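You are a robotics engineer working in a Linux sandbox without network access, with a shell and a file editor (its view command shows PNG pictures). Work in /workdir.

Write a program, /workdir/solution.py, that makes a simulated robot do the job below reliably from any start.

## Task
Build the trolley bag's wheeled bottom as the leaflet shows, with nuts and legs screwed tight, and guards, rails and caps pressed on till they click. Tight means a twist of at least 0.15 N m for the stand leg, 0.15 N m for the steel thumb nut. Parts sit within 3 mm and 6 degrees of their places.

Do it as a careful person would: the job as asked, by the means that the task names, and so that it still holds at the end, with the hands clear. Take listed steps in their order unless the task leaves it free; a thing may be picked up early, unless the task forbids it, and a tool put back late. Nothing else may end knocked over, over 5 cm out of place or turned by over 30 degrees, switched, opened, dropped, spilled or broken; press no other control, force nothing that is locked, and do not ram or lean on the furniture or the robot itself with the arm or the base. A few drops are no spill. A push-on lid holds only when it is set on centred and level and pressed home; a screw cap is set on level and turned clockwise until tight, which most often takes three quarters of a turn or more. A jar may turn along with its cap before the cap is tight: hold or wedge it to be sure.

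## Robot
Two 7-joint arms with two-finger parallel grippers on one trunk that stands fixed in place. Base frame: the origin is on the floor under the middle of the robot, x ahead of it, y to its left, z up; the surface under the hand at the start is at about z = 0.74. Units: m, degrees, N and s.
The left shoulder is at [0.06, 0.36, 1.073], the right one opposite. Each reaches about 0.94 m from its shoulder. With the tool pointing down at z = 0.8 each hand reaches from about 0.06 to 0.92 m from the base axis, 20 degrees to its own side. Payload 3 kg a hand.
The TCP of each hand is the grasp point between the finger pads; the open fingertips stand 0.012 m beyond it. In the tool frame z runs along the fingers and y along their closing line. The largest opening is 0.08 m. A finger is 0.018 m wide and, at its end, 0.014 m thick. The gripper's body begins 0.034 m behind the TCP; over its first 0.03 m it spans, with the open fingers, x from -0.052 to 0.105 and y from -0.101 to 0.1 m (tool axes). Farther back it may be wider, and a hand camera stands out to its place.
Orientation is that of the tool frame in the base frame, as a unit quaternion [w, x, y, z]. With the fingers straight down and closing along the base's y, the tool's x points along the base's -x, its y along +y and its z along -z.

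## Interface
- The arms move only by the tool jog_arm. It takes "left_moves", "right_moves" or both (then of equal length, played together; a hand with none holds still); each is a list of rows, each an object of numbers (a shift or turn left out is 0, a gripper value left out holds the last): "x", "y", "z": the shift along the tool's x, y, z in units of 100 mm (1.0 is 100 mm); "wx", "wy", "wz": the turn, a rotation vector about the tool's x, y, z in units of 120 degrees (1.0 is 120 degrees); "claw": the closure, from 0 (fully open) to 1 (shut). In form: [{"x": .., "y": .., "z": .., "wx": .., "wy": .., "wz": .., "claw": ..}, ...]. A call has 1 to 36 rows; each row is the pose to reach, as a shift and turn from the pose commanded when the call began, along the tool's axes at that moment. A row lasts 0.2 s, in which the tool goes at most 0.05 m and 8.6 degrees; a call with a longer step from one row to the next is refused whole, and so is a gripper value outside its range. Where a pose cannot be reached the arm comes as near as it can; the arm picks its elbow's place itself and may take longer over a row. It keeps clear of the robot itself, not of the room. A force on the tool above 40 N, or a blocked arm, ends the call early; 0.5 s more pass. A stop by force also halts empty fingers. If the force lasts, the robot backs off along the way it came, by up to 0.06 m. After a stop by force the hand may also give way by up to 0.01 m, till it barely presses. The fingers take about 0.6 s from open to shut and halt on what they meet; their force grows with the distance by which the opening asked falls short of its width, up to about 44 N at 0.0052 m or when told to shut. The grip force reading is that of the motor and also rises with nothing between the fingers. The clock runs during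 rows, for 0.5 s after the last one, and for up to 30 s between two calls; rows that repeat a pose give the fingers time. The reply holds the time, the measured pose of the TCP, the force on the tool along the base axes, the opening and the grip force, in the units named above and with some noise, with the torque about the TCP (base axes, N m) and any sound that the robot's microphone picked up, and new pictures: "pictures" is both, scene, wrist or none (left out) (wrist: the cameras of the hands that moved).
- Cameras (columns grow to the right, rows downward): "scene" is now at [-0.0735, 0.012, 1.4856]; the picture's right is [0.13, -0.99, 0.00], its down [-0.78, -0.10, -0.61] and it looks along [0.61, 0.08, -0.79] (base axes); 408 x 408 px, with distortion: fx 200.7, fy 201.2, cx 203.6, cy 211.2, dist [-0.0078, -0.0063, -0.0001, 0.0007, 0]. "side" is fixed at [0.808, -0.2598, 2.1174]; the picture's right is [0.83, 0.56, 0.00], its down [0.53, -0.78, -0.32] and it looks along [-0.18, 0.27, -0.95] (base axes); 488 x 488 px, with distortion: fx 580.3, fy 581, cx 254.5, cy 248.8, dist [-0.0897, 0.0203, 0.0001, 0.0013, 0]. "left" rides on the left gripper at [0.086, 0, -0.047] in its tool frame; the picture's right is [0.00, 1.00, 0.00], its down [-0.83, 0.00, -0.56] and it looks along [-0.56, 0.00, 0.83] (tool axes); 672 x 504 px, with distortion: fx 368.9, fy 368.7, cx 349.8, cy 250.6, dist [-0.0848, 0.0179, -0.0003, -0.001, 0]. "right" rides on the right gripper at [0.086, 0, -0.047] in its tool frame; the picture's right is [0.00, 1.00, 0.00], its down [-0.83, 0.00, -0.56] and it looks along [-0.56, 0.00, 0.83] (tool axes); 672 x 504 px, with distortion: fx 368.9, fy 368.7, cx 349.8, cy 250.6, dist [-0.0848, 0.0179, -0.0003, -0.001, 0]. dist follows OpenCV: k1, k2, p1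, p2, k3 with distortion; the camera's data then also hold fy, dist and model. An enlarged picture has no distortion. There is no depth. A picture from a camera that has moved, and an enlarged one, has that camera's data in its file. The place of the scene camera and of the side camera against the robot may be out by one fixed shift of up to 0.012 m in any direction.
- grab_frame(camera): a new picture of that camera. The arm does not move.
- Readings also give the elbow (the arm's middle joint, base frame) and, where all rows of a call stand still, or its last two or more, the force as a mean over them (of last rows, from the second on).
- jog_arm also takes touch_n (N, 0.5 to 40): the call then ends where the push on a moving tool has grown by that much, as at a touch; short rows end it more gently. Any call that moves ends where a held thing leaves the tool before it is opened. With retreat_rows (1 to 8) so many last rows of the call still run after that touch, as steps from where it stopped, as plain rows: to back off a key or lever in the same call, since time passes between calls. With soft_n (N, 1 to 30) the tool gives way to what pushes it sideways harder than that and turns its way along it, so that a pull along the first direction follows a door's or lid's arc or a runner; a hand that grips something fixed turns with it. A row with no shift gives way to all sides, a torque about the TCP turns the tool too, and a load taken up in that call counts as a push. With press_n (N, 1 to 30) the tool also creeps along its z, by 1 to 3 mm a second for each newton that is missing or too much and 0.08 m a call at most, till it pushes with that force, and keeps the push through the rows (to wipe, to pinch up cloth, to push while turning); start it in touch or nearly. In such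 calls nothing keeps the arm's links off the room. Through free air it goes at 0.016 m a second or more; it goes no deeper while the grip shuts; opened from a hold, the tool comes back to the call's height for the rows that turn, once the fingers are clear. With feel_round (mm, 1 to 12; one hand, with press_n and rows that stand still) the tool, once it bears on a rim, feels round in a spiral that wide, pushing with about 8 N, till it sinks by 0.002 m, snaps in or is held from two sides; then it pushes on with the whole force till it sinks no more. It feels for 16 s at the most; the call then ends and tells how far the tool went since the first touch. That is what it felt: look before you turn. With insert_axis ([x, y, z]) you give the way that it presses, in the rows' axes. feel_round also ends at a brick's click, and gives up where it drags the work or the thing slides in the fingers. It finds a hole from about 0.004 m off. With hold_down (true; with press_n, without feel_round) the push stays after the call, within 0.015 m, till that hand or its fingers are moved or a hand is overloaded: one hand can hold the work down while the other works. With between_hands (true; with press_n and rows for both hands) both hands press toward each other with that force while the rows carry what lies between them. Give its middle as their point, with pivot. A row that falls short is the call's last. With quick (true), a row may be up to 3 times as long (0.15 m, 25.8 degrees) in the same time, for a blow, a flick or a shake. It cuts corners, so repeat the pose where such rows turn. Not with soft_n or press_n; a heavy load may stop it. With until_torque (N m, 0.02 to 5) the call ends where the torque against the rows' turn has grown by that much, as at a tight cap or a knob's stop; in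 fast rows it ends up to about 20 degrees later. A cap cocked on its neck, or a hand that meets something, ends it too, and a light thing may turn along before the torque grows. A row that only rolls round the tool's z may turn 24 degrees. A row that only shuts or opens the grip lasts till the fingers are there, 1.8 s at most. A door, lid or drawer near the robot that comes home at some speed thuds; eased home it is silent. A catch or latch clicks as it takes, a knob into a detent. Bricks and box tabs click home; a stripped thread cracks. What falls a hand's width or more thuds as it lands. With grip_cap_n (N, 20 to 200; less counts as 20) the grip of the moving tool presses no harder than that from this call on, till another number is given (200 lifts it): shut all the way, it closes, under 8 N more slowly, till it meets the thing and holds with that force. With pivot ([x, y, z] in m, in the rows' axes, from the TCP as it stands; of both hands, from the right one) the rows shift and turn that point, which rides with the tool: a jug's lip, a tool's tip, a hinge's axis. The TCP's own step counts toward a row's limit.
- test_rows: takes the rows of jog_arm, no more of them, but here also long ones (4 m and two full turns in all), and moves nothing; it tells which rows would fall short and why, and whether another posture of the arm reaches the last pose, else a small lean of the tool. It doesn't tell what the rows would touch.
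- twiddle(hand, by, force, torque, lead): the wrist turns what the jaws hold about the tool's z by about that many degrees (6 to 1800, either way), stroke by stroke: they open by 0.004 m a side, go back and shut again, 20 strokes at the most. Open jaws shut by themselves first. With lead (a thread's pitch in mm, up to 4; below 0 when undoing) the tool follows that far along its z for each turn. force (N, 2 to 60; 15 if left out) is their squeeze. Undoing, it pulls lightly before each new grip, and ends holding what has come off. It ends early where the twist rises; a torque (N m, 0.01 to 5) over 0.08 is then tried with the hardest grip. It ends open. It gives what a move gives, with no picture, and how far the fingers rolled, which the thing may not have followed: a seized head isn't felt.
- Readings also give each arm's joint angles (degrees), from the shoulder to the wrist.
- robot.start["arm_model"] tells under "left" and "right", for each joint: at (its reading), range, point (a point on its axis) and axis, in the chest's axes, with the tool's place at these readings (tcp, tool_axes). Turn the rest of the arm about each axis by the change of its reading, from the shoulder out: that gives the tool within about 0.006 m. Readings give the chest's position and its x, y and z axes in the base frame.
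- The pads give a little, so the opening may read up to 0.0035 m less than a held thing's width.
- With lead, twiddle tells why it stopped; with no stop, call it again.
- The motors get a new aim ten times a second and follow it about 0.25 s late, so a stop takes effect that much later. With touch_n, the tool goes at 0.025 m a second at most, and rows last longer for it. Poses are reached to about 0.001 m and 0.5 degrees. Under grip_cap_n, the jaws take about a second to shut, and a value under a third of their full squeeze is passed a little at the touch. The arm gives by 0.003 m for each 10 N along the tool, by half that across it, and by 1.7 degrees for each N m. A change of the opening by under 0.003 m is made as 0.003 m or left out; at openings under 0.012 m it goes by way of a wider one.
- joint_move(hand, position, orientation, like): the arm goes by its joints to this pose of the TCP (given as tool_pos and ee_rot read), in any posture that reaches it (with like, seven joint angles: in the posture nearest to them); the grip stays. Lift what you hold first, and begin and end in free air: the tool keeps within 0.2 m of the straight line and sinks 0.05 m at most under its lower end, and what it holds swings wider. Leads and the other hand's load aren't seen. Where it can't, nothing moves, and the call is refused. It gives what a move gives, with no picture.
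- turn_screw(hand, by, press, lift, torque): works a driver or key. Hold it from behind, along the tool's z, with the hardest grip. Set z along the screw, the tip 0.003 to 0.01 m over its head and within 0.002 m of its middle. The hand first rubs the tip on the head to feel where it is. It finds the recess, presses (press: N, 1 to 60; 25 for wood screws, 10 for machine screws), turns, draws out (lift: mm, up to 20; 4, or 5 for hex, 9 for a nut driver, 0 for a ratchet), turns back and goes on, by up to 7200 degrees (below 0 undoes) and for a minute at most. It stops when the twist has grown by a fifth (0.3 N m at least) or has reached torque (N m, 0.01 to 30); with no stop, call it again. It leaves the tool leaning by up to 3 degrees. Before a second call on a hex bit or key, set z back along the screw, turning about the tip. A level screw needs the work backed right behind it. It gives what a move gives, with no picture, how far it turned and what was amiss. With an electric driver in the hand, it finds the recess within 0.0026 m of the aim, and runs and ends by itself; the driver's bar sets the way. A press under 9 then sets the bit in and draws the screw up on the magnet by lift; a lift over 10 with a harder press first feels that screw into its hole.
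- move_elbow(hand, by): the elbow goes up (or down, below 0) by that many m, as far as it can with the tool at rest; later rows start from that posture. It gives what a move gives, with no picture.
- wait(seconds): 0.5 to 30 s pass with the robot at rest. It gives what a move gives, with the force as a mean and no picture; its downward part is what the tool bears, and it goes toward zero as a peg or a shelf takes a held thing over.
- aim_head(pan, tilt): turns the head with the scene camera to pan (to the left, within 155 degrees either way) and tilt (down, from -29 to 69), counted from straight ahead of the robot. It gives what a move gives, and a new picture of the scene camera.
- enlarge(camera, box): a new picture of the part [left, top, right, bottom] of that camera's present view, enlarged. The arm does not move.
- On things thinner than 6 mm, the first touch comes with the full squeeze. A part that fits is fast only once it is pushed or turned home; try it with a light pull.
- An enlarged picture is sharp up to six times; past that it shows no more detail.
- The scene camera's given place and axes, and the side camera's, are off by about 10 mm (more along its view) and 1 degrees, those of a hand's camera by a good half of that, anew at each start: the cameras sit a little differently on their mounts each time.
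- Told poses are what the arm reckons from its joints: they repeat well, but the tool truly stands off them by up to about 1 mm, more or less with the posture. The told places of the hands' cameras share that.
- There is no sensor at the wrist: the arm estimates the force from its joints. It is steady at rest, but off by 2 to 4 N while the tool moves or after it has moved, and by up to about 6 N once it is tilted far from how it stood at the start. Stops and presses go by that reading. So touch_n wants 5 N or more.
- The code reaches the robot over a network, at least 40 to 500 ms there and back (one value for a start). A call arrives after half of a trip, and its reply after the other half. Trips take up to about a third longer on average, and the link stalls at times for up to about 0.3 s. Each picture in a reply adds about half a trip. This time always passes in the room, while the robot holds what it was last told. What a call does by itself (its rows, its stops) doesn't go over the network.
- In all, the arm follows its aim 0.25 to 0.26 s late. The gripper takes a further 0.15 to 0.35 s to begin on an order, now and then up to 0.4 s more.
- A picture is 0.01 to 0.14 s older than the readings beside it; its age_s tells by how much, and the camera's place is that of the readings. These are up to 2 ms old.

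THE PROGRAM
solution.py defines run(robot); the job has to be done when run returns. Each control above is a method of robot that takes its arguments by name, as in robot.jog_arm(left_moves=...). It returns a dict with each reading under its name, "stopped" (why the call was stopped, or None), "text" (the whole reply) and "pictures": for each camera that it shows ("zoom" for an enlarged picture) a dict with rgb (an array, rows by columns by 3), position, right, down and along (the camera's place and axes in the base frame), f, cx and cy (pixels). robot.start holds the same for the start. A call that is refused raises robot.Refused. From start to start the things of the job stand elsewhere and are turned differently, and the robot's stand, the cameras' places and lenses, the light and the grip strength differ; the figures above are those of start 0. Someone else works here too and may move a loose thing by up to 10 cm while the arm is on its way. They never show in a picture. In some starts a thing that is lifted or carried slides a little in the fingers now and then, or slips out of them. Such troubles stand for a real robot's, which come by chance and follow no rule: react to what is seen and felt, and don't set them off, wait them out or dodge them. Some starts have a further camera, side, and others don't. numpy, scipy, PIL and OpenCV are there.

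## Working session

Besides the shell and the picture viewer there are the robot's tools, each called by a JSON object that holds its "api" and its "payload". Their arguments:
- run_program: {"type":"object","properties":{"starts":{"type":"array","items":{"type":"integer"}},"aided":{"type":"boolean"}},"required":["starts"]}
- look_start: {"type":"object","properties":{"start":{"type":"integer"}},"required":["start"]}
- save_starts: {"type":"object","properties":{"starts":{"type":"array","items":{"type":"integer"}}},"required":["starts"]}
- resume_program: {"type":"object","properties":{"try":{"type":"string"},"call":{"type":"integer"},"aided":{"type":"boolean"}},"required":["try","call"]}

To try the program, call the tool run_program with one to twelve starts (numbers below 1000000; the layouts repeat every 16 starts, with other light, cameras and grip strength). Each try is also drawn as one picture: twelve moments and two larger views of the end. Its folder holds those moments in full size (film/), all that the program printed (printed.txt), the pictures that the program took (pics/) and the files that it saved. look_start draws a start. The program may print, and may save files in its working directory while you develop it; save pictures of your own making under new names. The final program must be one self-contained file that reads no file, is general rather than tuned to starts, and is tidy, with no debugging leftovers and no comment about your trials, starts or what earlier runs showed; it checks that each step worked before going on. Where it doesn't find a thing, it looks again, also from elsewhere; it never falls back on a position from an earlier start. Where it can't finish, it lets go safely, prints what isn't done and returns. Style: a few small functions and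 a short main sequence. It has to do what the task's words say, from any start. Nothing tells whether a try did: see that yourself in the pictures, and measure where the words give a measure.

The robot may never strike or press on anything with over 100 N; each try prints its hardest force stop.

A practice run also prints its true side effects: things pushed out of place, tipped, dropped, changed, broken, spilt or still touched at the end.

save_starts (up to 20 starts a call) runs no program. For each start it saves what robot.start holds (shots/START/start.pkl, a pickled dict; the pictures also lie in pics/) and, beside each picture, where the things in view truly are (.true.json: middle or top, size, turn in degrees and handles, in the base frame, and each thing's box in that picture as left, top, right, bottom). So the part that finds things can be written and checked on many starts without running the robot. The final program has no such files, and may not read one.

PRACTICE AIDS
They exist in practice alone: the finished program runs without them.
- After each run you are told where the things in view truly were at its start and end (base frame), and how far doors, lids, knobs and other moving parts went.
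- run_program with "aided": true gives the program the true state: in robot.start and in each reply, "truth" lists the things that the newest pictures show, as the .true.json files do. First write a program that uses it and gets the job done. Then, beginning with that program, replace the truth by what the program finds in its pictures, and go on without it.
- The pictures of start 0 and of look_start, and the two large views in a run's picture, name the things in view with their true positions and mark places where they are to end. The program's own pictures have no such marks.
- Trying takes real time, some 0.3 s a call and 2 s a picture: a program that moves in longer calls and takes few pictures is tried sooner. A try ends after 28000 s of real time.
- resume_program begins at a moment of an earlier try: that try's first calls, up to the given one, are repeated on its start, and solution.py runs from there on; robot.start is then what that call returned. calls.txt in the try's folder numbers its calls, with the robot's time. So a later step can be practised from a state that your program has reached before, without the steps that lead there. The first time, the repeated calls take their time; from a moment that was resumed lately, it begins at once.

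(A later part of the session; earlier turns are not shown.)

```bash
cd /workdir && cat src/c_vision.py
```

```text
# ---------------------------------------------------------------- seeing

# Colours as (log red/green, log blue/green), counted from the colour of the mat.
COLOURS = {"mat": (0, 0), "board": (0.52, -0.07), "grey": (0.35, 0.17), "red": (1.2, 0.23), "orange": (0.95, -0.42),
           "teal": (-0.25, 0.2), "yellow": (0.5, -0.8)}
WIDE = (14, 12, 9, 6, 4, 3, 2, 2)
LEVEL = TABLE + 12 * MM
LEAFLET_SLOPE = 1.75
CELL = 1.5 * MM
ORIGIN = np.array([0.1, -0.78])
GRID = np.stack(np.meshgrid(np.arange(720), np.arange(1040), indexing="ij"), -1) * CELL + ORIGIN


def cells(points):
    """The grid cells under the points, as an index for any map of the table."""
    ij = np.rint((np.asarray(points)[..., :2] - ORIGIN) / CELL).astype(int).clip(0, np.array(GRID.shape[:2]) - 1)
    return ij[..., 0], ij[..., 1]


def disc(radius):
    return cv2.getStructuringElement(cv2.MORPH_ELLIPSE, (2 * round(radius / CELL) + 1,) * 2)


def grown(mask, by):
    """A mask with its border moved out, or in for a length below 0."""
    return (cv2.dilate if by > 0 else cv2.erode)(mask.astype(np.uint8), disc(abs(by))) > 0


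def blur(image, sigma):
    return cv2.GaussianBlur(image.astype(np.float32), (0, 0), sigma)


def octant(normals):
    """Which of the eight directions of the edge maps lies nearest to each normal."""
    return np.rint(np.arctan2(normals[:, 1], normals[:, 0]) * 8 / np.pi).astype(int) % 8


def camera_pose(picture):
    T = shift(*picture["position"])
    T[:3, :3] = Rotation.from_matrix(np.c_[picture["right"], picture["down"], picture["along"]]).as_matrix()
    return T


class View:
    """A picture with its camera's pose, and the things (shape, pose) known to stand in front of others."""

    def __init__(self, picture, screens=()):
        self.pose = self.told = camera_pose(picture)
        self.focal = np.array([picture["f"], picture["fy"]])
        self.centre, self.distortion = np.array([picture["cx"], picture["cy"]]), picture["dist"]
        self.screens = list(screens)
        self.rgb = picture["rgb"]
        self.image = blur(np.sqrt(self.rgb + 10.0), 0.8)
        self.grain = 2 * np.median(norm(self.image[:, 2:] - self.image[:, :-2], axis=2)) + 0.1

    @property
    def eye(self):
        return self.pose[:3, 3]

    def behind(self, things):
        """The same view with more things in front."""
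        view = copy(self)
        view.screens = self.screens + things
        return view

    def unscreened(self):
        view = copy(self)
        view.screens = []
        return view

    def pixels(self, points):
        """Where points given in the camera's axes appear."""
        x, y = (points[:, :2] / points[:, 2:].clip(MM)).clip(-1.3, 1.3).T
        k1, k2, p1, p2, _ = self.distortion
        r = x * x + y * y
        g = 1 + k1 * r + k2 * r * r
        bent = np.c_[x * g + 2 * p1 * x * y + p2 * (r + 2 * x * x), y * g + 2 * p2 * x * y + p1 * (r + 2 * y * y)]
        return bent * self.focal + self.centre

    def project(self, points):
        return self.pixels(apply(inv(self.pose), points))

    def inside(self, uv):
        return ((uv > 2) & (uv < np.array(self.rgb.shape[1::-1]) - 3)).all(-1)

    def outline(self, shape, T):
        """The edge points of a thing that show: in its own axes, as pixels, their normals and lengths."""
        i = shape.visible(apply(inv(T), self.eye))
        for other, S in self.screens:
            i = i[~other.hides(apply(inv(S) @ T, shape.points[i]), apply(inv(S), self.eye), 1.2 * MM)]
        uv = self.project(apply(T, shape.points[i]))
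        along = 10 * (self.project(apply(T, shape.points[i] + shape.spans[i] / 10)) - uv)
        length = norm(along, axis=1) + 1e-9
        keep = self.inside(uv)
        return shape.points[i][keep], uv[keep], (along[:, ::-1] * (-1, 1) / length[:, None])[keep], length[keep]

    def edges(self, uv, normal, reach):
        """How far along each normal the nearest strong edge lies, and its clearness from 0 to 1."""
        if not len(uv):
            return np.zeros(0), np.zeros(0)
        k = np.arange(-reach - 1, reach + 1.01, 0.5)
        at = (uv[:, None] + k[:, None] * normal[:, None]).astype(np.float32)
        line = cv2.remap(self.image, at, None, cv2.INTER_CUBIC, borderMode=cv2.BORDER_REPLICATE)
        g = norm(line[:, 2:] - line[:, :-2], axis=2)
        peak = (g[:, 1:-1] >= g[:, 2:]) & (g[:, 1:-1] > g[:, :-2])
        j = np.argmax(peak * np.sqrt(g[:, 1:-1]) * np.exp(-(k[2:-2] / reach) ** 2), 1) + 1
        a, b, c = (g[np.arange(len(uv)), j + d] for d in (-1, 0, 1))
        offset = k[j + 1] + (0.25 * (a - c) / np.minimum(a - 2 * b + c, -1e-6)).clip(-0.5, 0.5)
        return offset, peak.any(1) * b * b / (b * b + self.grain ** 2)

    def agreement(self, shape, T, ends=False):
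        """The share of a thing's outline that the picture bears out, and that outline's length in pixels.

        With ends, only the edges count that run across most others, as a long thing's ends do.
        """
        _, uv, normal, length = self.outline(shape, T)
        if ends:
            length = length * (normal @ np.linalg.eigh(normal.T * length @ normal)[1][:, 0]) ** 4
        offset, clear = self.edges(uv, normal, 2)
        return length @ (clear * np.exp(-offset ** 2 / 1.5)) / (length.sum() + (1 if ends else 10)), length.sum()

    def slopes(self):
        """The square of the picture's slope at each pixel, in each of eight directions."""
        gx, gy = (cv2.Sobel(self.image, -1, *d, scale=1 / 8) for d in ((1, 0), (0, 1)))
        return np.float32([np.sum((gx * x + gy * y) ** 2, 2) for x, y, _ in ring(1, 0, n=16)[:8]])

    @cached_property
    def edge_maps(self):
        """How clear an edge each pixel shows, by direction."""
        return np.array([blur(g / (g + 4 * self.grain ** 2), 1) for g in self.slopes()])

    def unexplained_edges(self, cell):
        """Coarser edge maps, in cells of so many pixels, that leave out the edges of the known things."""
        slopes = self.slopes()
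        top = slopes.max(0) + 1e-9
        clear = top / (top + self.grain ** 2)
        for shape, T in self.screens:
            _, uv, normal, length = self.unscreened().outline(shape, T)
            half = normal[:, ::-1] * (1, -1) * length[:, None] / 2
            cv2.polylines(clear, np.rint(np.stack([uv - half, uv + half], 1)).astype(np.int32), False, 0, 5)
        spread = np.ones((2 * cell + 1,) * 2)
        maps = [blur(cv2.dilate(clear * (g / top) ** 3, spread), 0.7 * cell)[::cell, ::cell] for g in slopes]
        return maps - 0.5 * np.mean(maps, 0)

    def slide(self, shape, T, reach, across=(0, 0, 1)):
        """The pose shifted in a plane, by up to reach pixels, to where its outline fits best."""
        _, uv, normal, length = self.outline(shape, T)
        maps, votes = np.pad(self.edge_maps, ((0,), (reach,), (reach,))), np.zeros((2 * reach + 1,) * 2)
        for (u, v), k, w in zip(np.rint(uv).astype(int), octant(normal), length):
            votes += w * maps[k, v:v + len(votes), u:u + len(votes)]
        step = (np.array(np.unravel_index(votes.argmax(), votes.shape))[::-1] - reach) * votes.any()
        sight = apply(T, shape.middle) - self.eye
        moved = sight + self.pose[:3, :2] @ (step / self.focal) * (sight @ self.pose[:3, 2])
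        return shift(*moved * (sight @ across) / (moved @ across) - sight) @ T

    def colour_map(self, white, z):
        """The colour's index (-1 where unseen) and the brightness of each cell of the plane at height z."""
        logs = np.log(blur(self.rgb, 0.9) + 6)
        chroma = logs[..., [0, 2]] - logs[..., 1:2] - white
        index = np.argmin([norm(chroma - c, axis=2) for c in COLOURS.values()], 0).astype(np.float32)
        for shape, T in self.screens:
            for solid in shape.solids:
                polygon = cv2.convexHull(self.project(apply(T, solid)).astype(np.int32))
                cv2.fillConvexPoly(index, polygon, -1)
                cv2.polylines(index, [polygon], True, -1, 7)
        at = self.project(np.c_[GRID.reshape(-1, 2), np.full(GRID.size // 2, z)]).reshape(GRID.shape).astype(np.float32)
        return (cv2.remap(index, at, None, cv2.INTER_NEAREST, borderValue=-1),
                cv2.remap(logs.mean(2), at, None, cv2.INTER_LINEAR))


def mat_colour(view):
    """The chroma of the green mat in this camera, which serves as its white balance."""
    logs = np.log(blur(view.rgb, 1.5) + 6).reshape(-1, 3)
    chroma = logs[:, [0, 2]] - logs[:, 1:2]
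    centre = np.array([-0.38, -0.12])
    for radius in (0.25, 0.15, 0.1):
        near = norm(chroma - centre, axis=1) < radius
        centre = np.median(chroma[near], 0) if near.any() else centre
    return centre


def adjust(sights, spread, reaches):
    """Fits numbers x, each within about its spread, till shapes lie on the pictures' edges.

    sights(x) lists triples of a view, a shape and that shape's pose in the camera's axes.
    """
    spread = np.asarray(spread, float)
    x = np.zeros(len(spread))
    for reach in reaches:
        found = []
        for view, shape, T in sights(x):
            points, uv, normal, length = view.outline(shape, view.pose @ T)
            offset, clear = view.edges(uv, normal, reach)
            found.append((points, uv + offset[:, None] * normal, normal, clear * np.minimum(length, 5) / 5))

        def misses(x):
            return np.concatenate([np.sum((view.pixels(apply(T, points)) - edge) * normal, 1)
                                   for (view, _, T), (points, edge, normal, _) in zip(sights(x), found)])

        miss = misses(x)
        slope = np.stack([(misses(x + 1e-3 * d) - miss) * 1e3 for d in np.diag(spread)], 1)
        step = np.zeros(len(x))
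        for scale in (reach, reach / 2, reach / 4):
            weight = np.concatenate([f[3] for f in found]) / (1 + ((miss + slope @ step) / scale) ** 2) / scale ** 2
            step = -np.linalg.solve(slope.T * weight @ slope + np.eye(len(x)), slope.T * weight @ miss + x / spread)
        x = x + step * spread
    return x


def fit(shape, T, views, spread, reaches=(5, 4, 3, 2, 2), axes=None):
    """The pose near T that matches the views best; spread: mm along, then degrees about, the axes."""
    axes = shift(*apply(T, shape.middle)) if axes is None else axes

    def moved(x):
        return axes @ twist(x) @ inv(axes) @ T

    spread = np.r_[np.array(spread[:3]) * MM, np.radians(spread[3:])] + 1e-6
    return moved(adjust(lambda x: [(v, shape, inv(v.pose) @ moved(x)) for v in views], spread, reaches))


def support(view, shape, T):
    """A view's agreement with a pose, allowing for the millimetre by which the camera's told place may be off."""
    T = fit(shape, T, [view], (1, 1, 1, 0, 0, 0), (3, 2))
    ends, length = view.agreement(shape, T, ends=True)
    return min(view.agreement(shape, T)[0], ends + 0.1 if length > 20 else 1)


def best_fit(shape, starts, view, spread, reaches=WIDE, axes=None):
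    """The best of the fits from several starts, and its agreement; the first start is favoured."""
    poses = [fit(shape, T, [view], spread, reaches, axes) for T in starts]
    shares = np.array([view.agreement(shape, T)[0] for T in poses])
    k = np.argmax(shares + 0.06 * (np.arange(len(poses)) == 0))
    return poses[k], shares[k]


def levelled(T):
    """The nearest pose whose z axis is upright."""
    return shift(*T[:3, 3]) @ turn("z", heading(T))


def hand_eye(views, base):
    """The error of a hand camera's mount, and the base's pose, from views of the base and the open fingers."""
    marks = np.array([(*p, 0) for p in LEG_STUDS + CRADLE_STUDS]) * MM
    x, seen, base = np.zeros(12), [], levelled(base)
    spread = np.array([0.006] * 3 + [0.01] * 3 + [0.02] * 3 + [1e-5, 1e-5, 0.05])

    def misses(x):
        rows = [(apply(v.told @ twist(x[:6]) @ T, marks) - apply(base @ twist(x[6:]), marks)) / norm(T[:3, 3]) / 0.002
                for v, T in seen]
        return np.r_[np.ravel(rows), x / spread]

    for view in views:
        view.pose = view.told @ twist(x[:6])
        T = fit(BASE, view.slide(BASE, base @ twist(x[6:]), 30), [view], (10, 10, 10, 0.7, 0.7, 2), WIDE)
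        seen.append((view, inv(view.pose) @ T))
        x = least_squares(misses, x, x_scale=spread, loss="soft_l1").x

    def sights(d):
        error = twist(x[:6] + d[:6])
        return ([(v, BASE, inv(v.told @ error) @ base @ twist(x[6:] + d[6:])) for v in views]
                + [(v.unscreened(), PADS, inv(CAMERA @ error)) for v in views])

    x = x + adjust(sights, spread, (6, 4, 3, 2, 2))
    return twist(x[:6]), base @ twist(x[6:])


def merit(shape, T, views, likely=1):
    """How much outline, in pixels, speaks for a pose."""
    return sum((likely * share - 0.3) * length for share, length in (v.agreement(shape, T) for v in views))


def glimpse(part, view):
    """A part's merit in a single view, in which a long part that looks rolled over seldom is so."""
    return merit(part.shape, part.pose, [view], 1 if part.kind.round or tilt(part.kind, part.pose) < 40 else 0.8)


def resting(shape, roll, yaw, x, y, z):
    """The pose of a shape, rolled about its length and turned, that rests on height z with its middle at x, y."""
    T = turn("z", yaw) @ turn("x", roll)
    return shift(*(x, y) - apply(T, shape.middle)[:2], z - apply(T, shape.corners)[:, 2].min()) @ T


def shadow(shape, T, eye, z, border):
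    """A shape's silhouette on the plane at height z, as a small mask and the grid cell of its corner."""
    solids = [apply(T, s) - eye for s in shape.solids]
    spots = [(eye[:2] + s[:, :2] * (z - eye[2]) / s[:, 2:] - ORIGIN) / CELL for s in solids]
    corner = np.vstack(spots).min(0).astype(int) - border
    mask = np.zeros(np.vstack(spots).max(0).astype(int) - corner + border + 2, np.uint8)
    for s in spots:
        cv2.fillConvexPoly(mask, cv2.convexHull(np.rint((s - corner)[:, ::-1] * 8).astype(np.int32)), 1, 8, 3)
    return mask, corner


def guesses(kind, blob, eye, z, ground):
    """Resting poses of a kind, as (score, pose), whose silhouette covers some of a blob and little else.

    The blob is a map with 1 inside, 0 outside and 0.5 where that cannot be told.
    """
    cell = np.argwhere(blob == 1)
    spot = cell.mean(0) * CELL + ORIGIN
    border = max(3, round(0.1 * np.ptp(kind.shape.corners[:, 1]) / CELL))
    found = []
    for roll in kind.rests:
        tries = []
        for yaw in range(0, 360 if roll % 180 else 1 if kind.round else 180, 10):
            T = resting(kind.shape, roll, yaw, *spot, ground[cells(spot)])
            mask, corner = shadow(kind.shape, T, eye, z, border + 1)
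            if mask.sum() > 2.5 * len(cell):
                continue
            rim = cv2.dilate(mask, disc(border * CELL)) - mask
            low = (cell.min(0) - np.array(mask.shape) // 2).clip(0)
            high = np.maximum(cell.max(0) + np.array(mask.shape) // 2, low + mask.shape)
            window = np.pad(blob, ((0, 300), (0, 300)))[low[0]:high[0], low[1]:high[1]].astype(np.float32)
            score = cv2.matchTemplate(window, np.float32(mask / mask.sum() - rim / rim.sum()), cv2.TM_CCORR)
< truncated lines 316-362 >
...o that its x axis lies level."""
    if kind.round and abs(T[2, 2]) < 0.9999:
        return T @ turn("z", np.degrees(np.arctan2(-T[2, 0], T[2, 1])))
    return T


def identify(blob, kinds, view, ground):
    """The part that explains a blob best, or None."""
    tries = [(score, kind, T) for kind in kinds for score, T in guesses(kind, blob, view.eye, LEVEL, ground)]
    least = max([0.45] + [t[0] - 0.2 for t in tries])
    ranked = []
    for score, kind, T in (t for t in tries if t[0] > least):
        leans = [twist((0, 0, 0, *p)) for p in ring(0.4, 0, n=5)] if kind.round and T[2, 2] > 0.9 else []
        for lean in [np.eye(4)] + leans:
            S = fit(kind.shape, about(apply(T, kind.shape.middle), lean) @ T, [view], (4, 4, 2, 8, 8, 8))
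            part = Part(kind, S, view.agreement(kind.shape, S)[0])
            ranked.append((glimpse(part, view) * score, part))
    return max(ranked, key=lambda r: r[0])[1] if ranked else None


def detect(view, mask, unseen, unsure, kinds, ground):
    """The parts of these kinds that show whole in a view, given a mask of their colour on the table."""
    parts, todo = [], blobs(mask, 130 * MM ** 2)
    while todo:
        blob = todo.pop()
        part = identify(np.where(blob, 1, 0.5 * (unseen | unsure)), kinds, view, ground)
        if part and part.trust > 0.35:
            spot = grown(stamp(part.shape, part.pose, view.eye, LEVEL), 2 * CELL)
            parts += [part] if unseen[spot].mean() < 0.08 else []
            todo += blobs(blob & ~spot, 200 * MM ** 2) if spot[blob].mean() > 0.1 else []
    return parts


def facings(kind):
    """Turns, some 20 degrees apart, that show a kind from all its sides."""
    for polar in range(0, 181, 15 if kind.round else 20):
        n = 1 if kind.round else int(9 * np.sin(np.radians(polar))) + 1
        yield from (turn("x", polar) @ turn("z", k * 180 / n) for k in range(n))


def hunches(kind, point, view, reach):
    """Rough poses, turned in any way and within reach of a point, ranked by the unexplained edges along them."""
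    shape, sight, found = kind.shape, point - view.eye, []
    scale = view.focal[0] / (sight @ view.pose[:3, 2])
    cell = max(2, round(norm(np.ptp(shape.corners, axis=0)) * scale / 50))
    n = round(reach * scale / cell)
    windows = sliding_window_view(np.pad(view.unexplained_edges(cell), ((0,), (n,), (n,))), (2 * n + 1,) * 2, (1, 2))
    for facing in facings(kind):
        i = shape.visible(shape.middle + norm(sight) * facing[2, :3])
        i = i[np.linspace(0, len(i) - 1, 100).astype(int)]
        for spin in range(0, 360, 10):
            T = shift(*point) @ toward((0, 0, -1), sight) @ turn("z", spin) @ facing @ shift(*-shape.middle)
            uv = view.project(apply(T, shape.points[i]))
            normal = (view.project(apply(T, shape.points[i] + shape.spans[i])) - uv)[:, ::-1] * (-1, 1)
            u, v = np.rint(uv / cell).astype(int).clip(0, np.array(windows.shape[2:0:-1]) - 1).T
            length = np.float32(norm(normal, axis=1))
            votes = np.tensordot(length / length.sum(), windows[octant(normal), v, u], 1)
            step = (np.array(np.unravel_index(votes.argmax(), votes.shape))[::-1] - n) * cell / scale
            found.append((votes.max(), about(view.eye, toward(sight, sight + view.pose[:3, :2] @ step)) @ T))
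    return [T for _, T in sorted(found, key=lambda f: -f[0])]


def search(kind, point, views, reach):
    """Poses, turned in any way, at which two views may show a part of this kind within reach of a point."""
    for view, other in (views[:2], views[1::-1]):
        bare = view.unscreened()
        poses = [fit(kind.shape, T, [bare], (5, 5, 15, 10, 10, 10), WIDE[1:6])
                 for T in hunches(kind, point, view, reach)[:120]]
        for T in sorted(poses, key=lambda T: -merit(kind.shape, T, [bare]))[:8]:
            sight = T[:3, 3] - view.eye
            T = other.slide(kind.shape, T, 40, np.cross(sight, np.cross(sight, T[:3, 3] - other.eye)))
            yield fit(kind.shape, T, views, (5, 5, 8, 10, 10, 10), WIDE)


def sunk(shape, T, other, S, depth=3 * MM):
    """Whether much of one thing would lie within another."""
    return other.holds(apply(inv(S) @ T, shape.points), depth).mean() > 0.1


def raise_relief(heights, shape, T):
    """Enters the upper side of a shape into a map of heights."""
    for solid, planes in zip(shape.solids, shape.planes):
        i, j = cells(apply(T, solid))
        window = np.s_[i.min():i.max() + 1, j.min():j.max() + 1]
        p = planes @ inv(T)
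        z = -(GRID[window] @ p[:, :2].T + p[:, 3] - 0.3 * MM) / np.where(abs(p[:, 2]) < 1e-6, 1e-6, p[:, 2])
        top, bottom = z[..., p[:, 2] > -1e-6].min(2), z[..., p[:, 2] <= -1e-6].max(2)
        heights[window] = np.maximum(heights[window], np.where(top > bottom, top - 0.3 * MM, 0))


class Bench:
    """What is known of the table: the base, the boards, the loose parts and those that are mounted."""

    def __init__(self, base):
        self.put_base(base)
        self.loose, self.mounted = [], []
        self.let_go = {kind: [] for kind in KINDS.values()}  # the places where parts have left a hand
        self.mat, self.board = np.zeros((2, *GRID.shape[:2]), bool)

    def built(self):
        """The base and the mounted parts as (shape, pose); the latter keep their own poses in the base's axes."""
        return [(BASE, self.base)] + [(p.shape, self.base @ p.pose) for p in self.mounted]

    def things(self, without=None):
        return self.built() + [(p.shape, p.pose) for p in self.loose if p is not without]

    def lying(self, kind):
        return [p for p in self.loose if p.kind is kind]

    def lost(self, kind):
        """Whether a part of this kind is neither mounted nor clearly seen."""
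        return sum(p.trust > 0.55 for p in self.lying(kind)) < self.missing(kind)

    def missing(self, kind):
        return sum(p.kind is kind for p in leaflet()) - sum(p.kind is kind for p in self.mounted)

    def put_base(self, base):
        self.base = shift(z=TABLE + BASE_HEIGHT - base[2, 3]) @ levelled(base)

    def follow_base(self, view):
        """Measures the loose base again, with all that is on it; False where the view does not bear it out."""
        shape, spread = joined([(s, inv(self.base) @ T) for s, T in self.built()]), (2, 2, 0.5, 0.1, 0.1, 1)
        base, share = best_fit(shape, [self.base], view, spread)
        hidden = view.agreement(shape, base)[1] < 100
        if share < (0.53 if self.mounted else 0.65) and not hidden:
            turned = [about(view.tool[:3, 3], turn("z", a)) @ self.base for a in (0, -2, 2, -4, 4, -7, -10)]
            base, share = best_fit(shape, [base] + [view.slide(shape, T, 40) for T in turned], view, spread, WIDE[3:])
        log("base", (untwist(inv(self.base) @ base) * (1e3, 1e3, 1e3, 57, 57, 57)).round(1), np.round(view.agreement(shape, base), 2))  #DEV
        record("base", SHELL, self.base, [view.behind(self.built()[1:])])  #DEV
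        if share > 0.4:
            self.put_base(base)
        return share > 0.4 or hidden

    def gap(self, seat, view):
        """How many mm above its seat a view shows a part to stand; None where it does not stand there."""
        lifts = [shift(z=z * MM) for z in np.linspace(0, seat.kind.lead, 4)]
        self.follow_base(view.behind([(seat.shape, lift @ self.base @ seat.pose) for lift in lifts[::3]]))
        place, view = self.base @ seat.pose, view.behind(self.built())
        pose, share = best_fit(seat.shape, [lift @ place for lift in lifts], view, (0.3, 0.3, 2, 0.5, 0.5, 0.5), WIDE[2:])
        off = (pose - place)[:3, 3] / MM
        record("check", seat.kind, pose, [view])  #DEV
        log("gap", seat.kind.name, off.round(1), (untwist(inv(place) @ pose)[3:] * 57).round(1), np.round(view.agreement(seat.shape, pose), 2))  #DEV
        upright = norm(untwist(inv(place) @ pose)[3:]) < np.radians(5)
        return off[2] if share > 0.45 and norm(off[:2]) < 2.5 and upright and off[2] > -2.5 else None

    def likeliest(self, kind, poses, views):
        """The part at the pose that the views bear out best, trusted as far as the weakest of those that show it."""
        shape, poses = kind.shape, list(poses)
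        pose = max(poses, key=lambda T: (not any(sunk(shape, T, *thing) for thing in [(DESK, np.eye(4)), *self.built()]),
                                         merit(shape, T, views)))
        shows = [v for v in views if v.agreement(shape, pose)[1] > 0.3 * v.unscreened().agreement(shape, pose)[1]]
        return Part(kind, pose, min(support(view, shape, pose) for view in shows) if len(shows) > 1 else 0)

    def enter(self, part):
        """Lists a part that has been measured, in place of whatever was thought to lie there."""
        def clashes(p):
            pair = (p.shape, p.pose), (part.shape, part.pose)
            return norm(p.middle - part.middle) < 6 * MM or any(sunk(*a, *b, 1.5 * MM) for a, b in (pair, pair[::-1]))

        self.loose = [p for p in self.loose if not clashes(p)] + [part]

    def footprint(self, shape, T):
        return stamp(shape, T, T[:3, 3] + (0, 0, 99), TABLE)

    def boards(self):
        return [hull(blob) for blob in blobs(grown(grown(self.board & self.on_mat(), -3 * MM), 3 * MM), 0.02)]

    def on_mat(self):
        return hull(grown(self.mat, -4 * MM))

    def clutter(self):
        """Where something other than the kit, such as the leaflet, stands on the mat."""
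        free = np.any([self.mat, *self.boards(), grown(self.footprint(BASE, self.base), 15 * MM)], 0)
        other = grown(grown(~free & self.on_mat(), 6 * MM), -6 * MM)
        large = grown(grown(other, -45 * MM), 62 * MM) & grown(grown(other, -10 * MM), 14 * MM)
        return np.any([np.zeros_like(large), *map(hull, blobs(large, 0))], 0)

    def ground(self):
        """The height of what a loose part would lie on, cell by cell."""
        return np.where(self.footprint(BASE, self.base), self.base[2, 3], TABLE + BOARD_HEIGHT * np.any(self.boards(), 0))

    def heights(self, without=None):
        """The height of everything on the table, cell by cell."""
        clutter = self.clutter()
        depth = cv2.dilate(np.cumsum(clutter, 0, np.float32), np.ones((1, 41))) * CELL
        heights = self.ground() + clutter * (LEAFLET_SLOPE * (depth - 8 * MM)).clip(0.02, 0.3)
        for shape, T in self.things(without):
            raise_relief(heights, shape, T)
        return heights

    def colours(self, view, white):
        """The view's colour map; the mat and the boards that it shows are remembered."""
        index, light = view.colour_map(white, LEVEL)
        seen = {name: index == k for k, name in enumerate(COLOURS)}
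        self.mat |= blur(seen["mat"], 2) > 0.6
        self.board |= (blur(seen["board"], 2) > 0.6) & ~self.covered(view)
        return seen, index < 0, light

    def covered(self, view, but=None):
        """Where the mounted parts show in a view's map, but for those of one colour."""
        spots = [stamp(p.shape, self.base @ p.pose, view.eye, LEVEL) for p in self.mounted if p.kind.colour != but]
        return grown(sum(spots, np.zeros(self.mat.shape, np.uint8)) > 0, 3 * MM)

    def near(self, point, without=None, reach=0.13):
        """The things that may hide some of what lies at a point."""
        return [(s, T) for s, T in self.things(without) if s is BASE or norm(T[:3, 3] - point) < reach]

    def candidates(self, view, white, margin):
        """The cells that a view does not show, and by colour those where a loose part may be and those in doubt."""
        seen, unseen, light = self.colours(view, white)
        unseen |= norm(GRID - view.eye[:2], axis=2) > 1.15 * (view.eye[2] - LEVEL)
        base, clutter = stamp(BASE, self.base, view.eye, LEVEL) > 0, self.clutter()
        covered, rim = self.covered(view), grown(base, 3 * MM) & ~grown(base, -12 * MM)
        for blob in blobs(~(seen["mat"] | seen["board"] | unseen | covered | grown(base, 10 * MM)), 0.003):
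            clutter |= blob & (clutter[blob].mean() > 0.3)
        beyond = cv2.distanceTransform(np.uint8(~self.on_mat()), cv2.DIST_L2, 3) * CELL
        free = (beyond < margin) & ~grown(clutter, 4 * MM) & ~unseen
        coloured = self.covered(view, but="grey")
        masks = {name: (mask & free & ~coloured, covered) for name, mask in seen.items()}
        grey = seen["grey"] & free & ~rim & ~covered
        grey = grey & ~base & (beyond == 0) | standing_out(light, grey & base) | standing_out(light, grey & (beyond > 0))
        masks["grey"] = grey, covered | rim
        return unseen, masks

    def strangers(self, view, white, kind):
        """Where a view shows something unknown of about a kind's colour and size, on the mat or beside it."""
        known = [stamp(p.shape, p.pose, view.eye, LEVEL) for p in self.loose if p.trust > 0.55]
        mask = self.candidates(view, white, 0.25)[1][kind.colour][0] & ~grown(sum(known, np.zeros(self.mat.shape)) > 0, 3 * MM)
        sizes = np.sort(np.ptp(kind.shape.corners, axis=0))
        return [GRID[blob].mean(0) for blob in blobs(grown(grown(mask, -CELL), CELL), 0.15 * sizes[1] * sizes[2])
                if blob.sum() * CELL ** 2 < 4 * sizes[1] * sizes[2]]

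    def notice(self, view, white):
        """Brings the list of loose parts up to date with a view."""
        unseen, masks = self.candidates(view, white, 0.03)
        rivals, kept, taken = [], [], np.zeros(unseen.shape, bool)
        for part in self.loose:
            spot = stamp(part.shape, part.pose, view.eye, LEVEL) > 0
            if unseen[spot].mean() > 0.08:
                kept.append(part)
                taken |= spot
            else:
                clear = view.behind(self.near(part.middle, part))
                pose = fit(part.shape, part.pose, [clear], (3, 3, 1, 3, 3, 3))
                rivals.append(Part(part.kind, pose, clear.agreement(part.shape, pose)[0]))
        wanted = [k for k in KINDS.values() if self.missing(k)]
        for colour, (mask, unsure) in masks.items():
            alike = [k for k in wanted if k.colour == colour]
            if alike:
                rivals += detect(view.behind(self.built()[1:]), mask & ~taken, unseen, unsure, alike, self.ground())
        for part, old in product(rivals, self.loose):
            if part.kind is old.kind and norm(part.middle - old.middle) < 0.012:
                part.pose = facing(part.kind, part.pose, old.pose)
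        for part in sorted(rivals, key=lambda p: -glimpse(p, view)):
            spot = stamp(part.shape, part.pose, view.eye, LEVEL) > 0
            if part.trust > 0.35 and taken[spot].mean() < 0.4:
                kept.append(part)
                taken |= spot
        ranked = [sorted((p for p in kept if p.kind is k), key=lambda p: -p.trust) for k in wanted]
        self.loose = [p for parts in ranked for n, p in enumerate(parts) if n < self.missing(p.kind) or p.trust > 0.55]
```

```bash
cd /workdir && cat src/d_motion.py src/e_plan.py
```

```text
# ---------------------------------------------------------------- moving

PLAIN_POSTURE = [-34, -25, 0, 150, 0, 55, -14]


class Trouble(Exception):
    """A step has failed; it may be tried again after a new look."""


def tool_pose(position, yaw, pitch=0, roll=0):
    return shift(*position) @ turn("z", yaw) @ turn("y", pitch) @ turn("x", roll) @ DOWN


class Arm:
    """One arm with its hand camera. Poses are in the bench's axes, which calibration ties to the arm's own."""

    def __init__(self, robot, side):
        self.robot, self.side = robot, side
        self.sign = 1 if side == "left" else -1
        self.reading = robot.start
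        self.frame, self.sag, self.mount_error = np.eye(4), np.eye(4), np.eye(4)
        self.white, self.other, self.clicked = None, None, False
        self.rest = tool_pose((0.36, 0.56 * self.sign, 1.0), 20 * self.sign)

    def read(self, name):
        return self.reading[f"{self.side}_{name}"]

    @property
    def pose(self):
        T = shift(*self.read("tool_pos"))
        T[:3, :3] = Rotation.from_quat(np.roll(self.read("ee_rot"), -1)).as_matrix()
        return self.sag @ self.frame @ T

    @property
    def shoulder(self):
        return self.frame[:3, 3] + (0.06, 0.36 * self.sign, 1.073)

    @property
    def opening(self):
        return self.read("grip_width")

    def holds(self, width):
        """Whether the shut fingers stand as on a thing of this width in mm."""
        return abs(self.opening / MM - width + 0.8) < 2.2

    def at(self, T):
        miss = untwist(inv(self.pose) @ T)
        return norm(miss[:3]) < 0.02 and norm(miss[3:]) < 0.1

    def bearing(self, point):
        return np.degrees(np.arctan2(point[..., 1] - self.shoulder[1], point[..., 0] - self.shoulder[0]))

    def angles(self, T):
        """Yaw, pitch and roll of tool poses, the yaw counted within the wrist's range."""
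        yaw, pitch, roll = np.degrees([np.arctan2(-T[..., 1, 0], -T[..., 0, 0]), np.arcsin(T[..., 2, 0]),
                                       np.arctan2(T[..., 2, 1], -T[..., 2, 2])])
        middle = self.bearing(T[..., :3, 3]) - 45 * self.sign
        return np.array([middle + (yaw - middle + 180) % 360 - 180, pitch, roll])

    def wrist(self, T, upward=1):
        """The middle of the wrist at tool poses; it stands out from the tool's axis toward the shoulder."""
        axis = T[..., :3, 2]
        top = T[..., :3, 3] - 0.207 * axis
        way = (self.shoulder - top) * (1, 1, upward)
        return top + 0.088 * unit(way - np.sum(way * axis, -1, keepdims=True) * axis)

    def bend(self, T):
        """The angle of the wrist's middle joint at tool poses, with the elbow up."""
        reach = self.wrist(T, upward=0) - self.shoulder
        d = norm(reach, axis=-1)
        forearm = np.arcsin(-reach[..., 2] / d) + np.arccos(((d * d + 0.0476) / (0.7856 * d)).clip(-1, 1))
        outward = np.arctan2(np.sum(T[..., :2, 2] * unit(reach[..., :2]), -1), -T[..., 2, 2])
        return 78 - np.degrees(forearm + outward)

    def strain(self, T):
        """How awkward tool poses are: 0 is easy, and over 1 is out of reach."""
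        stretch = norm(self.wrist(T) - self.shoulder, axis=-1)
        spin = abs(self.angles(T)[0] - self.bearing(T[..., :3, 3]) + 45 * self.sign)
        spin = spin + (angle(T[..., :3, 2], (0, 0, -1)) - 10).clip(0, 40)
        from_other_arm = norm(T[..., :2, 3] - 0.207 * T[..., :2, 2] - (0.25, -0.49 * self.sign), axis=-1)
        return np.max([(stretch - 0.66) / 0.055, (0.3 - stretch) / 0.1, (spin - 110) / 45, (-10 - self.bend(T)) / 16,
                       (0.3 - from_other_arm) / 0.1], 0).clip(0)

    def rows(self, poses):
        rows = []
        for T in poses:
            v = untwist(inv(self.pose) @ T)
            rows.append(dict(zip(("x", "y", "z", "wx", "wy", "wz"), [*v[:3] * 10, *np.degrees(v[3:]) / 120])))
        return rows

    def call(self, control, **arguments):
        try:
            self.reading = {**self.reading, **control(**arguments)}
        except self.robot.Refused as refusal:
            raise Trouble(f"the {self.side} arm refuses a move ({refusal})") from refusal
        self.clicked |= any(sound in self.reading["text"].partition("heard")[2] for sound in ("snap", "click"))

    def jog(self, rows, **options):
        """Plays rows and returns why they were stopped, or None."""
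        self.call(self.robot.jog_arm, **{f"{self.side}_moves": rows}, **options)
        note(self, rows, options)  #DEV
        return self.reading["stopped"]

    def line(self, start, end, step=0.045):
        """Poses from start to end, near enough to one another to serve as rows."""
        a, b = np.r_[start[:3, 3], self.angles(start)], np.r_[end[:3, 3], self.angles(end)]
        n = int(max(norm(b[:3] - a[:3]) / step, np.abs(b[3:] - a[3:]).sum() / 8)) + 1
        return [tool_pose(p[:3], *p[3:]) for p in np.linspace(a, b, n + 1)[1:]]

    def path(self, corners, step=0.045):
        return [T for a, b in zip((self.pose, *corners), corners) for T in self.line(a, b, step)]

    def go(self, *corners, step=0.045, **options):
        """Moves along straight lines through the corners; returns why it was stopped, or None."""
        path = self.path(corners, step)
        for _ in range(8):
            stopped = self.jog(self.rows(path[:21]), **options)
            if stopped or len(path) <= 21:
                return stopped
            path = self.path(path[21:22], step) + path[22:]
        return "it does not get there"

    def settle(self, T):
        """Takes up what a move has left undone; the arm moves in whole mm along the base's axes."""
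        for _ in range(3):
            miss = (T[:3, 3] - self.pose[:3, 3]) / MM
            step = np.where(abs(miss) > 0.6, np.rint(miss), 0) * MM
            aim = (T if norm(untwist(inv(self.pose) @ T)[3:]) > 0.01 else self.pose).copy()
            aim[:3, 3] = self.pose[:3, 3] + step
            if np.allclose(aim, self.pose) or self.go(aim):
                break
        return norm(self.pose[:3, 3] - T[:3, 3]) < 2 * MM

    def route(self, T):
        """The corners of the easier way to T: straight there, or with the hand upright while it turns."""
        middle = (self.pose[:3, 3] + T[:3, 3]) / 2
        ways = [T], [tool_pose(middle, self.angles(S)[0]) for S in (self.pose, T)] + [T]
        return min(ways, key=lambda way: max(1, self.strain(np.array(self.path(way))).max()))

    def travel(self, T, height):
        """Goes up to the height, across, and down to T, once the other arm is out of the way."""
        self.other.park()
        if self.go(*(shift(z=max(0, height - S[2, 3])) @ S for S in (self.pose, *self.route(T))), T):
            raise Trouble(f"the {self.side} arm was stopped on its way")

    def grip(self, opening):
        self.jog([{"claw": float(np.clip(1 - opening / 0.08, 0, 1))}])

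    def look(self, screens=()):
        """A new picture. The camera's told place is steadier than the tool's, so the tool's is tied to it."""
        self.call(self.robot.grab_frame, camera=self.side)
        view = View(self.reading["pictures"][self.side])
        view.told = self.frame @ view.told
        view.pose = view.told @ self.mount_error
        view.tool = view.told @ inv(CAMERA)
        self.sag = shift(*view.tool[:3, 3] - self.pose[:3, 3]) @ self.sag
        view.screens = [(fingers(self.opening, 4 if self.white is None else 0.5), view.tool), *screens]
        keep(self, view)  #DEV
        return view

    def vantage(self, target, distance, pitch=25, swing=0):
        """An easy tool pose from which the camera sees the target, as nearly in the way asked as can be."""
        poses = []
        for lean, more in product((pitch, pitch - 12, pitch - 25, pitch - 40, 45), (0, 30, -30)):
            T = tool_pose((0, 0, 0), self.bearing(target) + swing + more, lean)
            poses.append(shift(*target - apply(T @ CAMERA, (0, -0.12 * distance, distance))) @ T)
        return min(poses, key=lambda T: max(self.strain(T), 0.7))

    def twisted(self):
        """Whether the upper arm or the forearm has wound up on the way."""
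        return max(map(abs, self.read("joint angles")[2:5:2])) > 45

    def parked(self):
        return self.at(self.rest)

    def park(self):
        """Takes the hand out of the way, and there lets a twisted arm go back to its plain posture."""
        with suppress(Trouble):
            if not self.parked():
                self.go(shift(z=max(0, 0.93 - self.pose[2, 3])) @ self.pose, self.rest)
            if self.twisted() or not self.parked():
                orientation = np.roll(Rotation.from_matrix(self.rest[:3, :3]).as_quat(), 1)
                self.call(self.robot.joint_move, hand=self.side, position=self.rest[:3, 3].tolist(),
                          orientation=orientation.tolist(), like=PLAIN_POSTURE)
                note(self, [], {"joint_move": 1})  #DEV


# ---------------------------------------------------------------- planning

STOP_COST = 10
EDGE_SPOTS = [(x, k * (145 - d)) for k in (1, -1) for d in (15, 19) for x in (-42, -50)]
EDGE_SPOTS += [(d - 105, y) for d in (15, 19) for y in (-70, 0, 70)]
SPOTS = EDGE_SPOTS + [(x, y) for x in (-6, 60) for y in (0, 50, -50)] + [(-150, y) for y in (0, 50, -50, 100, -100)]


@dataclass(eq=False)
class Grasp:
    tool: np.ndarray  # the tool's pose in the part's axes
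    width: float
    cost: float
    rough: bool


@dataclass(eq=False)
class Move:
    """An arm takes a part and puts it at a goal, given in the base's axes; that is its seat if the move is final."""
    arm: Arm
    grasp: Grasp
    spin: np.ndarray  # the turn of the part onto itself that brings it under the grasp
    goal: np.ndarray
    final: bool
    stroke: float = 0  # how far the hand can turn the part on its seat


def variants(kind, hold):
    """The grasps of one hold. A leaning finger grips with its lower corner, and at the upper end of the part."""
    upright, middle, z = turn("x", -kind.rests[0]), kind.shape.middle[2] / MM, hold.height
    leans = range(-min(hold.lean, 170), hold.lean + 1, 10)
    rolls = (0, 3, -3) if hold.lean < 90 and not kind.round else (0,)
    for lean, roll, x in product(leans, rolls, sorted({hold.aside, -hold.aside})):
        height = middle + (z - middle) * np.clip(2 * np.cos(np.radians(lean)), -1, 1)
        corner = 5 * np.sin(np.radians(2 * lean)) * (height < 10)
        tool = upright @ turn("z", hold.yaw) @ shift(x * MM, 0, height * MM) @ turn("y", lean) @ turn("x", roll) @ DOWN
        depths = [(k * hold.over, 3 - 3 * k) for k in (1, 0.6, 0.2)] + [(3.3 - z, 7)] * (3.3 < z < 7 and lean % 180 == 0)
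        for depth, cost in depths:
            reach = shift(corner * MM, 0, (depth + hold.width / 2 * abs(np.radians(roll)) - 12) * MM)
            yield Grasp(tool @ reach, hold.width, hold.cost + cost + abs(roll), hold.rough)


@lru_cache(maxsize=None)
def grasps(kind):
    return [grasp for hold in kind.holds for grasp in variants(kind, hold)]


def spins(kind):
    """The turns that leave a part looking the same and standing the same way."""
    stance = turn("x", kind.rests[0])
    step = 15 if kind.round and kind.rests[0] == 0 else 180
    return np.array([inv(stance) @ turn("z", a) @ stance for a in range(0, 360, step)])


class Planner:
    """Chooses arms and grasps for one part among the other things on the bench; later attempts choose more freely."""

    def __init__(self, arms, bench, part, attempt=0):
        self.arms, self.bench, self.kind = arms, bench, part.kind
        self.grasps, self.spins = grasps(part.kind), spins(part.kind)
        self.grasp_costs = np.array([g.cost for g in self.grasps])
        self.whim = lambda shape, rng=np.random.default_rng(attempt): min(attempt, 4) * rng.random(shape)
        heights = bench.heights(without=part).astype(np.float32)
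        self.margins = [(cv2.dilate(heights, disc(m * CELL)), cost) for m, cost in ((0, 5), (1, 1.5), (3, 0))]
        self.wrist_floor = cv2.dilate(heights, np.ones((61, 61))) + 0.07

    def crowding(self, tools, width):
        """What it costs that the hand comes near things at these poses; infinite where it touches them."""
        costs, i = np.full(len(tools), np.inf), np.arange(len(tools))
        tools = tools.astype(np.float32)
        points = hand_points(width) @ tools[:, :3, :3].transpose(0, 2, 1) + tools[:, None, :3, 3]
        for heights, cost in self.margins:
            i = i[(points[i, :, 2] - heights[cells(points[i])]).min(1) > 0.6 * MM]
            costs[i] = cost
        return costs

    def effort(self, arm, tools):
        """What it costs an arm to stand at these poses and to rise from them; infinite where it cannot."""
        strain, wrist = np.maximum(arm.strain(tools), arm.strain(shift(z=0.08) @ tools)), arm.wrist(tools, upward=0)
        cost = 3 * strain ** 2 + abs(arm.angles(tools)[0] - arm.bearing(tools[:, :3, 3])) / 120
        return np.where((strain <= 1) & (wrist[:, 2] > self.wrist_floor[cells(wrist)]), cost, np.inf)

    def costs(self, poses, lean_cost=lambda lean: lean / 15, steepest=64):
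        """The cost of holding the part at each pose with each arm and each grasp."""
        costs = np.full((len(poses), len(self.arms), len(self.grasps)), np.inf)
        for g, grasp in enumerate(self.grasps):
            tools = poses @ grasp.tool
            lean = angle(tools[:, :3, 2], (0, 0, -1))
            i = np.flatnonzero((lean < steepest) & (abs(tools[:, 2, 1]) < 0.62))
            costs[i, :, g] = np.transpose([self.effort(arm, tools[i]) + lean_cost(lean[i]) for arm in self.arms])
            i = i[costs[i, :, g].min(1) < np.inf]
            costs[i, :, g] += self.crowding(tools[i], grasp.width)[:, None]
        return costs + self.whim(costs.shape)

    def mountings(self, seat):
        """The costs at the seat by (stroke, spin, arm, grasp), and those strokes."""
        poses = shift(z=self.kind.drop * MM) @ seat @ self.spins
        if self.kind.finish != "screw":
            return self.costs(poses, lambda lean: lean / 6, 41)[None], [0]
        costs, steps = self.costs(poses, lambda lean: lean ** 2 / 14, 21), np.arange(3, 11)
        return np.array([np.max([np.roll(costs, k, 0) for k in range(n + 1)], 0) + 12 / n for n in steps]), 15 * steps

    def stands(self):
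        """The ways to lay the part on a free and flat spot, each as the list of poses that look the same."""
        shape, ground, found = self.kind.shape, self.bench.ground(), []
        firm = grown(self.bench.on_mat(), -20 * MM)
        lowest, highest = cv2.erode(ground * firm, disc(3 * CELL)), self.margins[-1][0]
        for spot, roll in product(SPOTS, self.kind.rests[:3 if self.kind.holds[0].lean > 60 else 1]):
            x, y, _ = apply(self.bench.base, np.array([*spot, 0]) * MM)
            z = ground[cells((x, y))]
            for yaw in range(0, 360 if roll % 180 else 1 if self.kind.round else 180, 15):
                poses = resting(shape, roll, heading(self.bench.base) + yaw, x, y, z) @ self.spins
                under = cells(apply(poses[0], shape.points))
                if highest[under].max() - lowest[under].min() < MM:
                    found.append(poses[abs(poses[:, 2, 1]) < 0.01] if len(poses) > 2 else poses)
        return found

    def next_move(self, pose, seat):
        """The first move on the cheapest way from a pose to the seat, or None."""
        picks, (mountings, strokes) = self.costs(pose @ self.spins), self.mountings(seat)
        start, finish = picks.min(0) + self.grasp_costs, mountings.min((0, 1)) + 2 * self.grasp_costs
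        onward = finish = np.where([g.rough for g in self.grasps], np.inf, finish)
        stands = self.stands() if (start + finish).min() > start.min() + finish.min() + STOP_COST else []
        if stands:
            poses, ends, drop = np.concatenate(stands), np.cumsum([len(s) for s in stands])[:-1], self.kind.drop
            places = {z: np.split(self.costs(shift(z=z * MM) @ poses), ends) for z in {drop, 0}}
            setting, taking = (np.array([p.min(0) for p in places[z]]) for z in (drop, 0))
            for _ in range(3):
                stops = setting + STOP_COST + (taking + self.grasp_costs + onward).min((1, 2), keepdims=True)
                onward = np.minimum(finish, stops.min(0))
        a, g = np.unravel_index((start + onward).argmin(), start.shape)
        log("cost", round((start + onward)[a, g], 1), "direct", round((start + finish).min(), 1), "start", round(start.min(), 1), "finish", round(finish.min(), 1), len(stands))  #DEV
        if start[a, g] + onward[a, g] == np.inf:
            return None
        pick = self.arms[a], self.grasps[g], self.spins[picks[:, a, g].argmin()]
        if onward[a, g] < finish[a, g]:
            n = stops[:, a, g].argmin()
            return Move(*pick, inv(self.bench.base) @ stands[n][places[drop][n][:, a, g].argmin()], False)
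        k, s = np.unravel_index(mountings[..., a, g].argmin(), mountings.shape[:2])
        return Move(*pick, inv(self.bench.base) @ seat @ self.spins[s], True, strokes[k])
```

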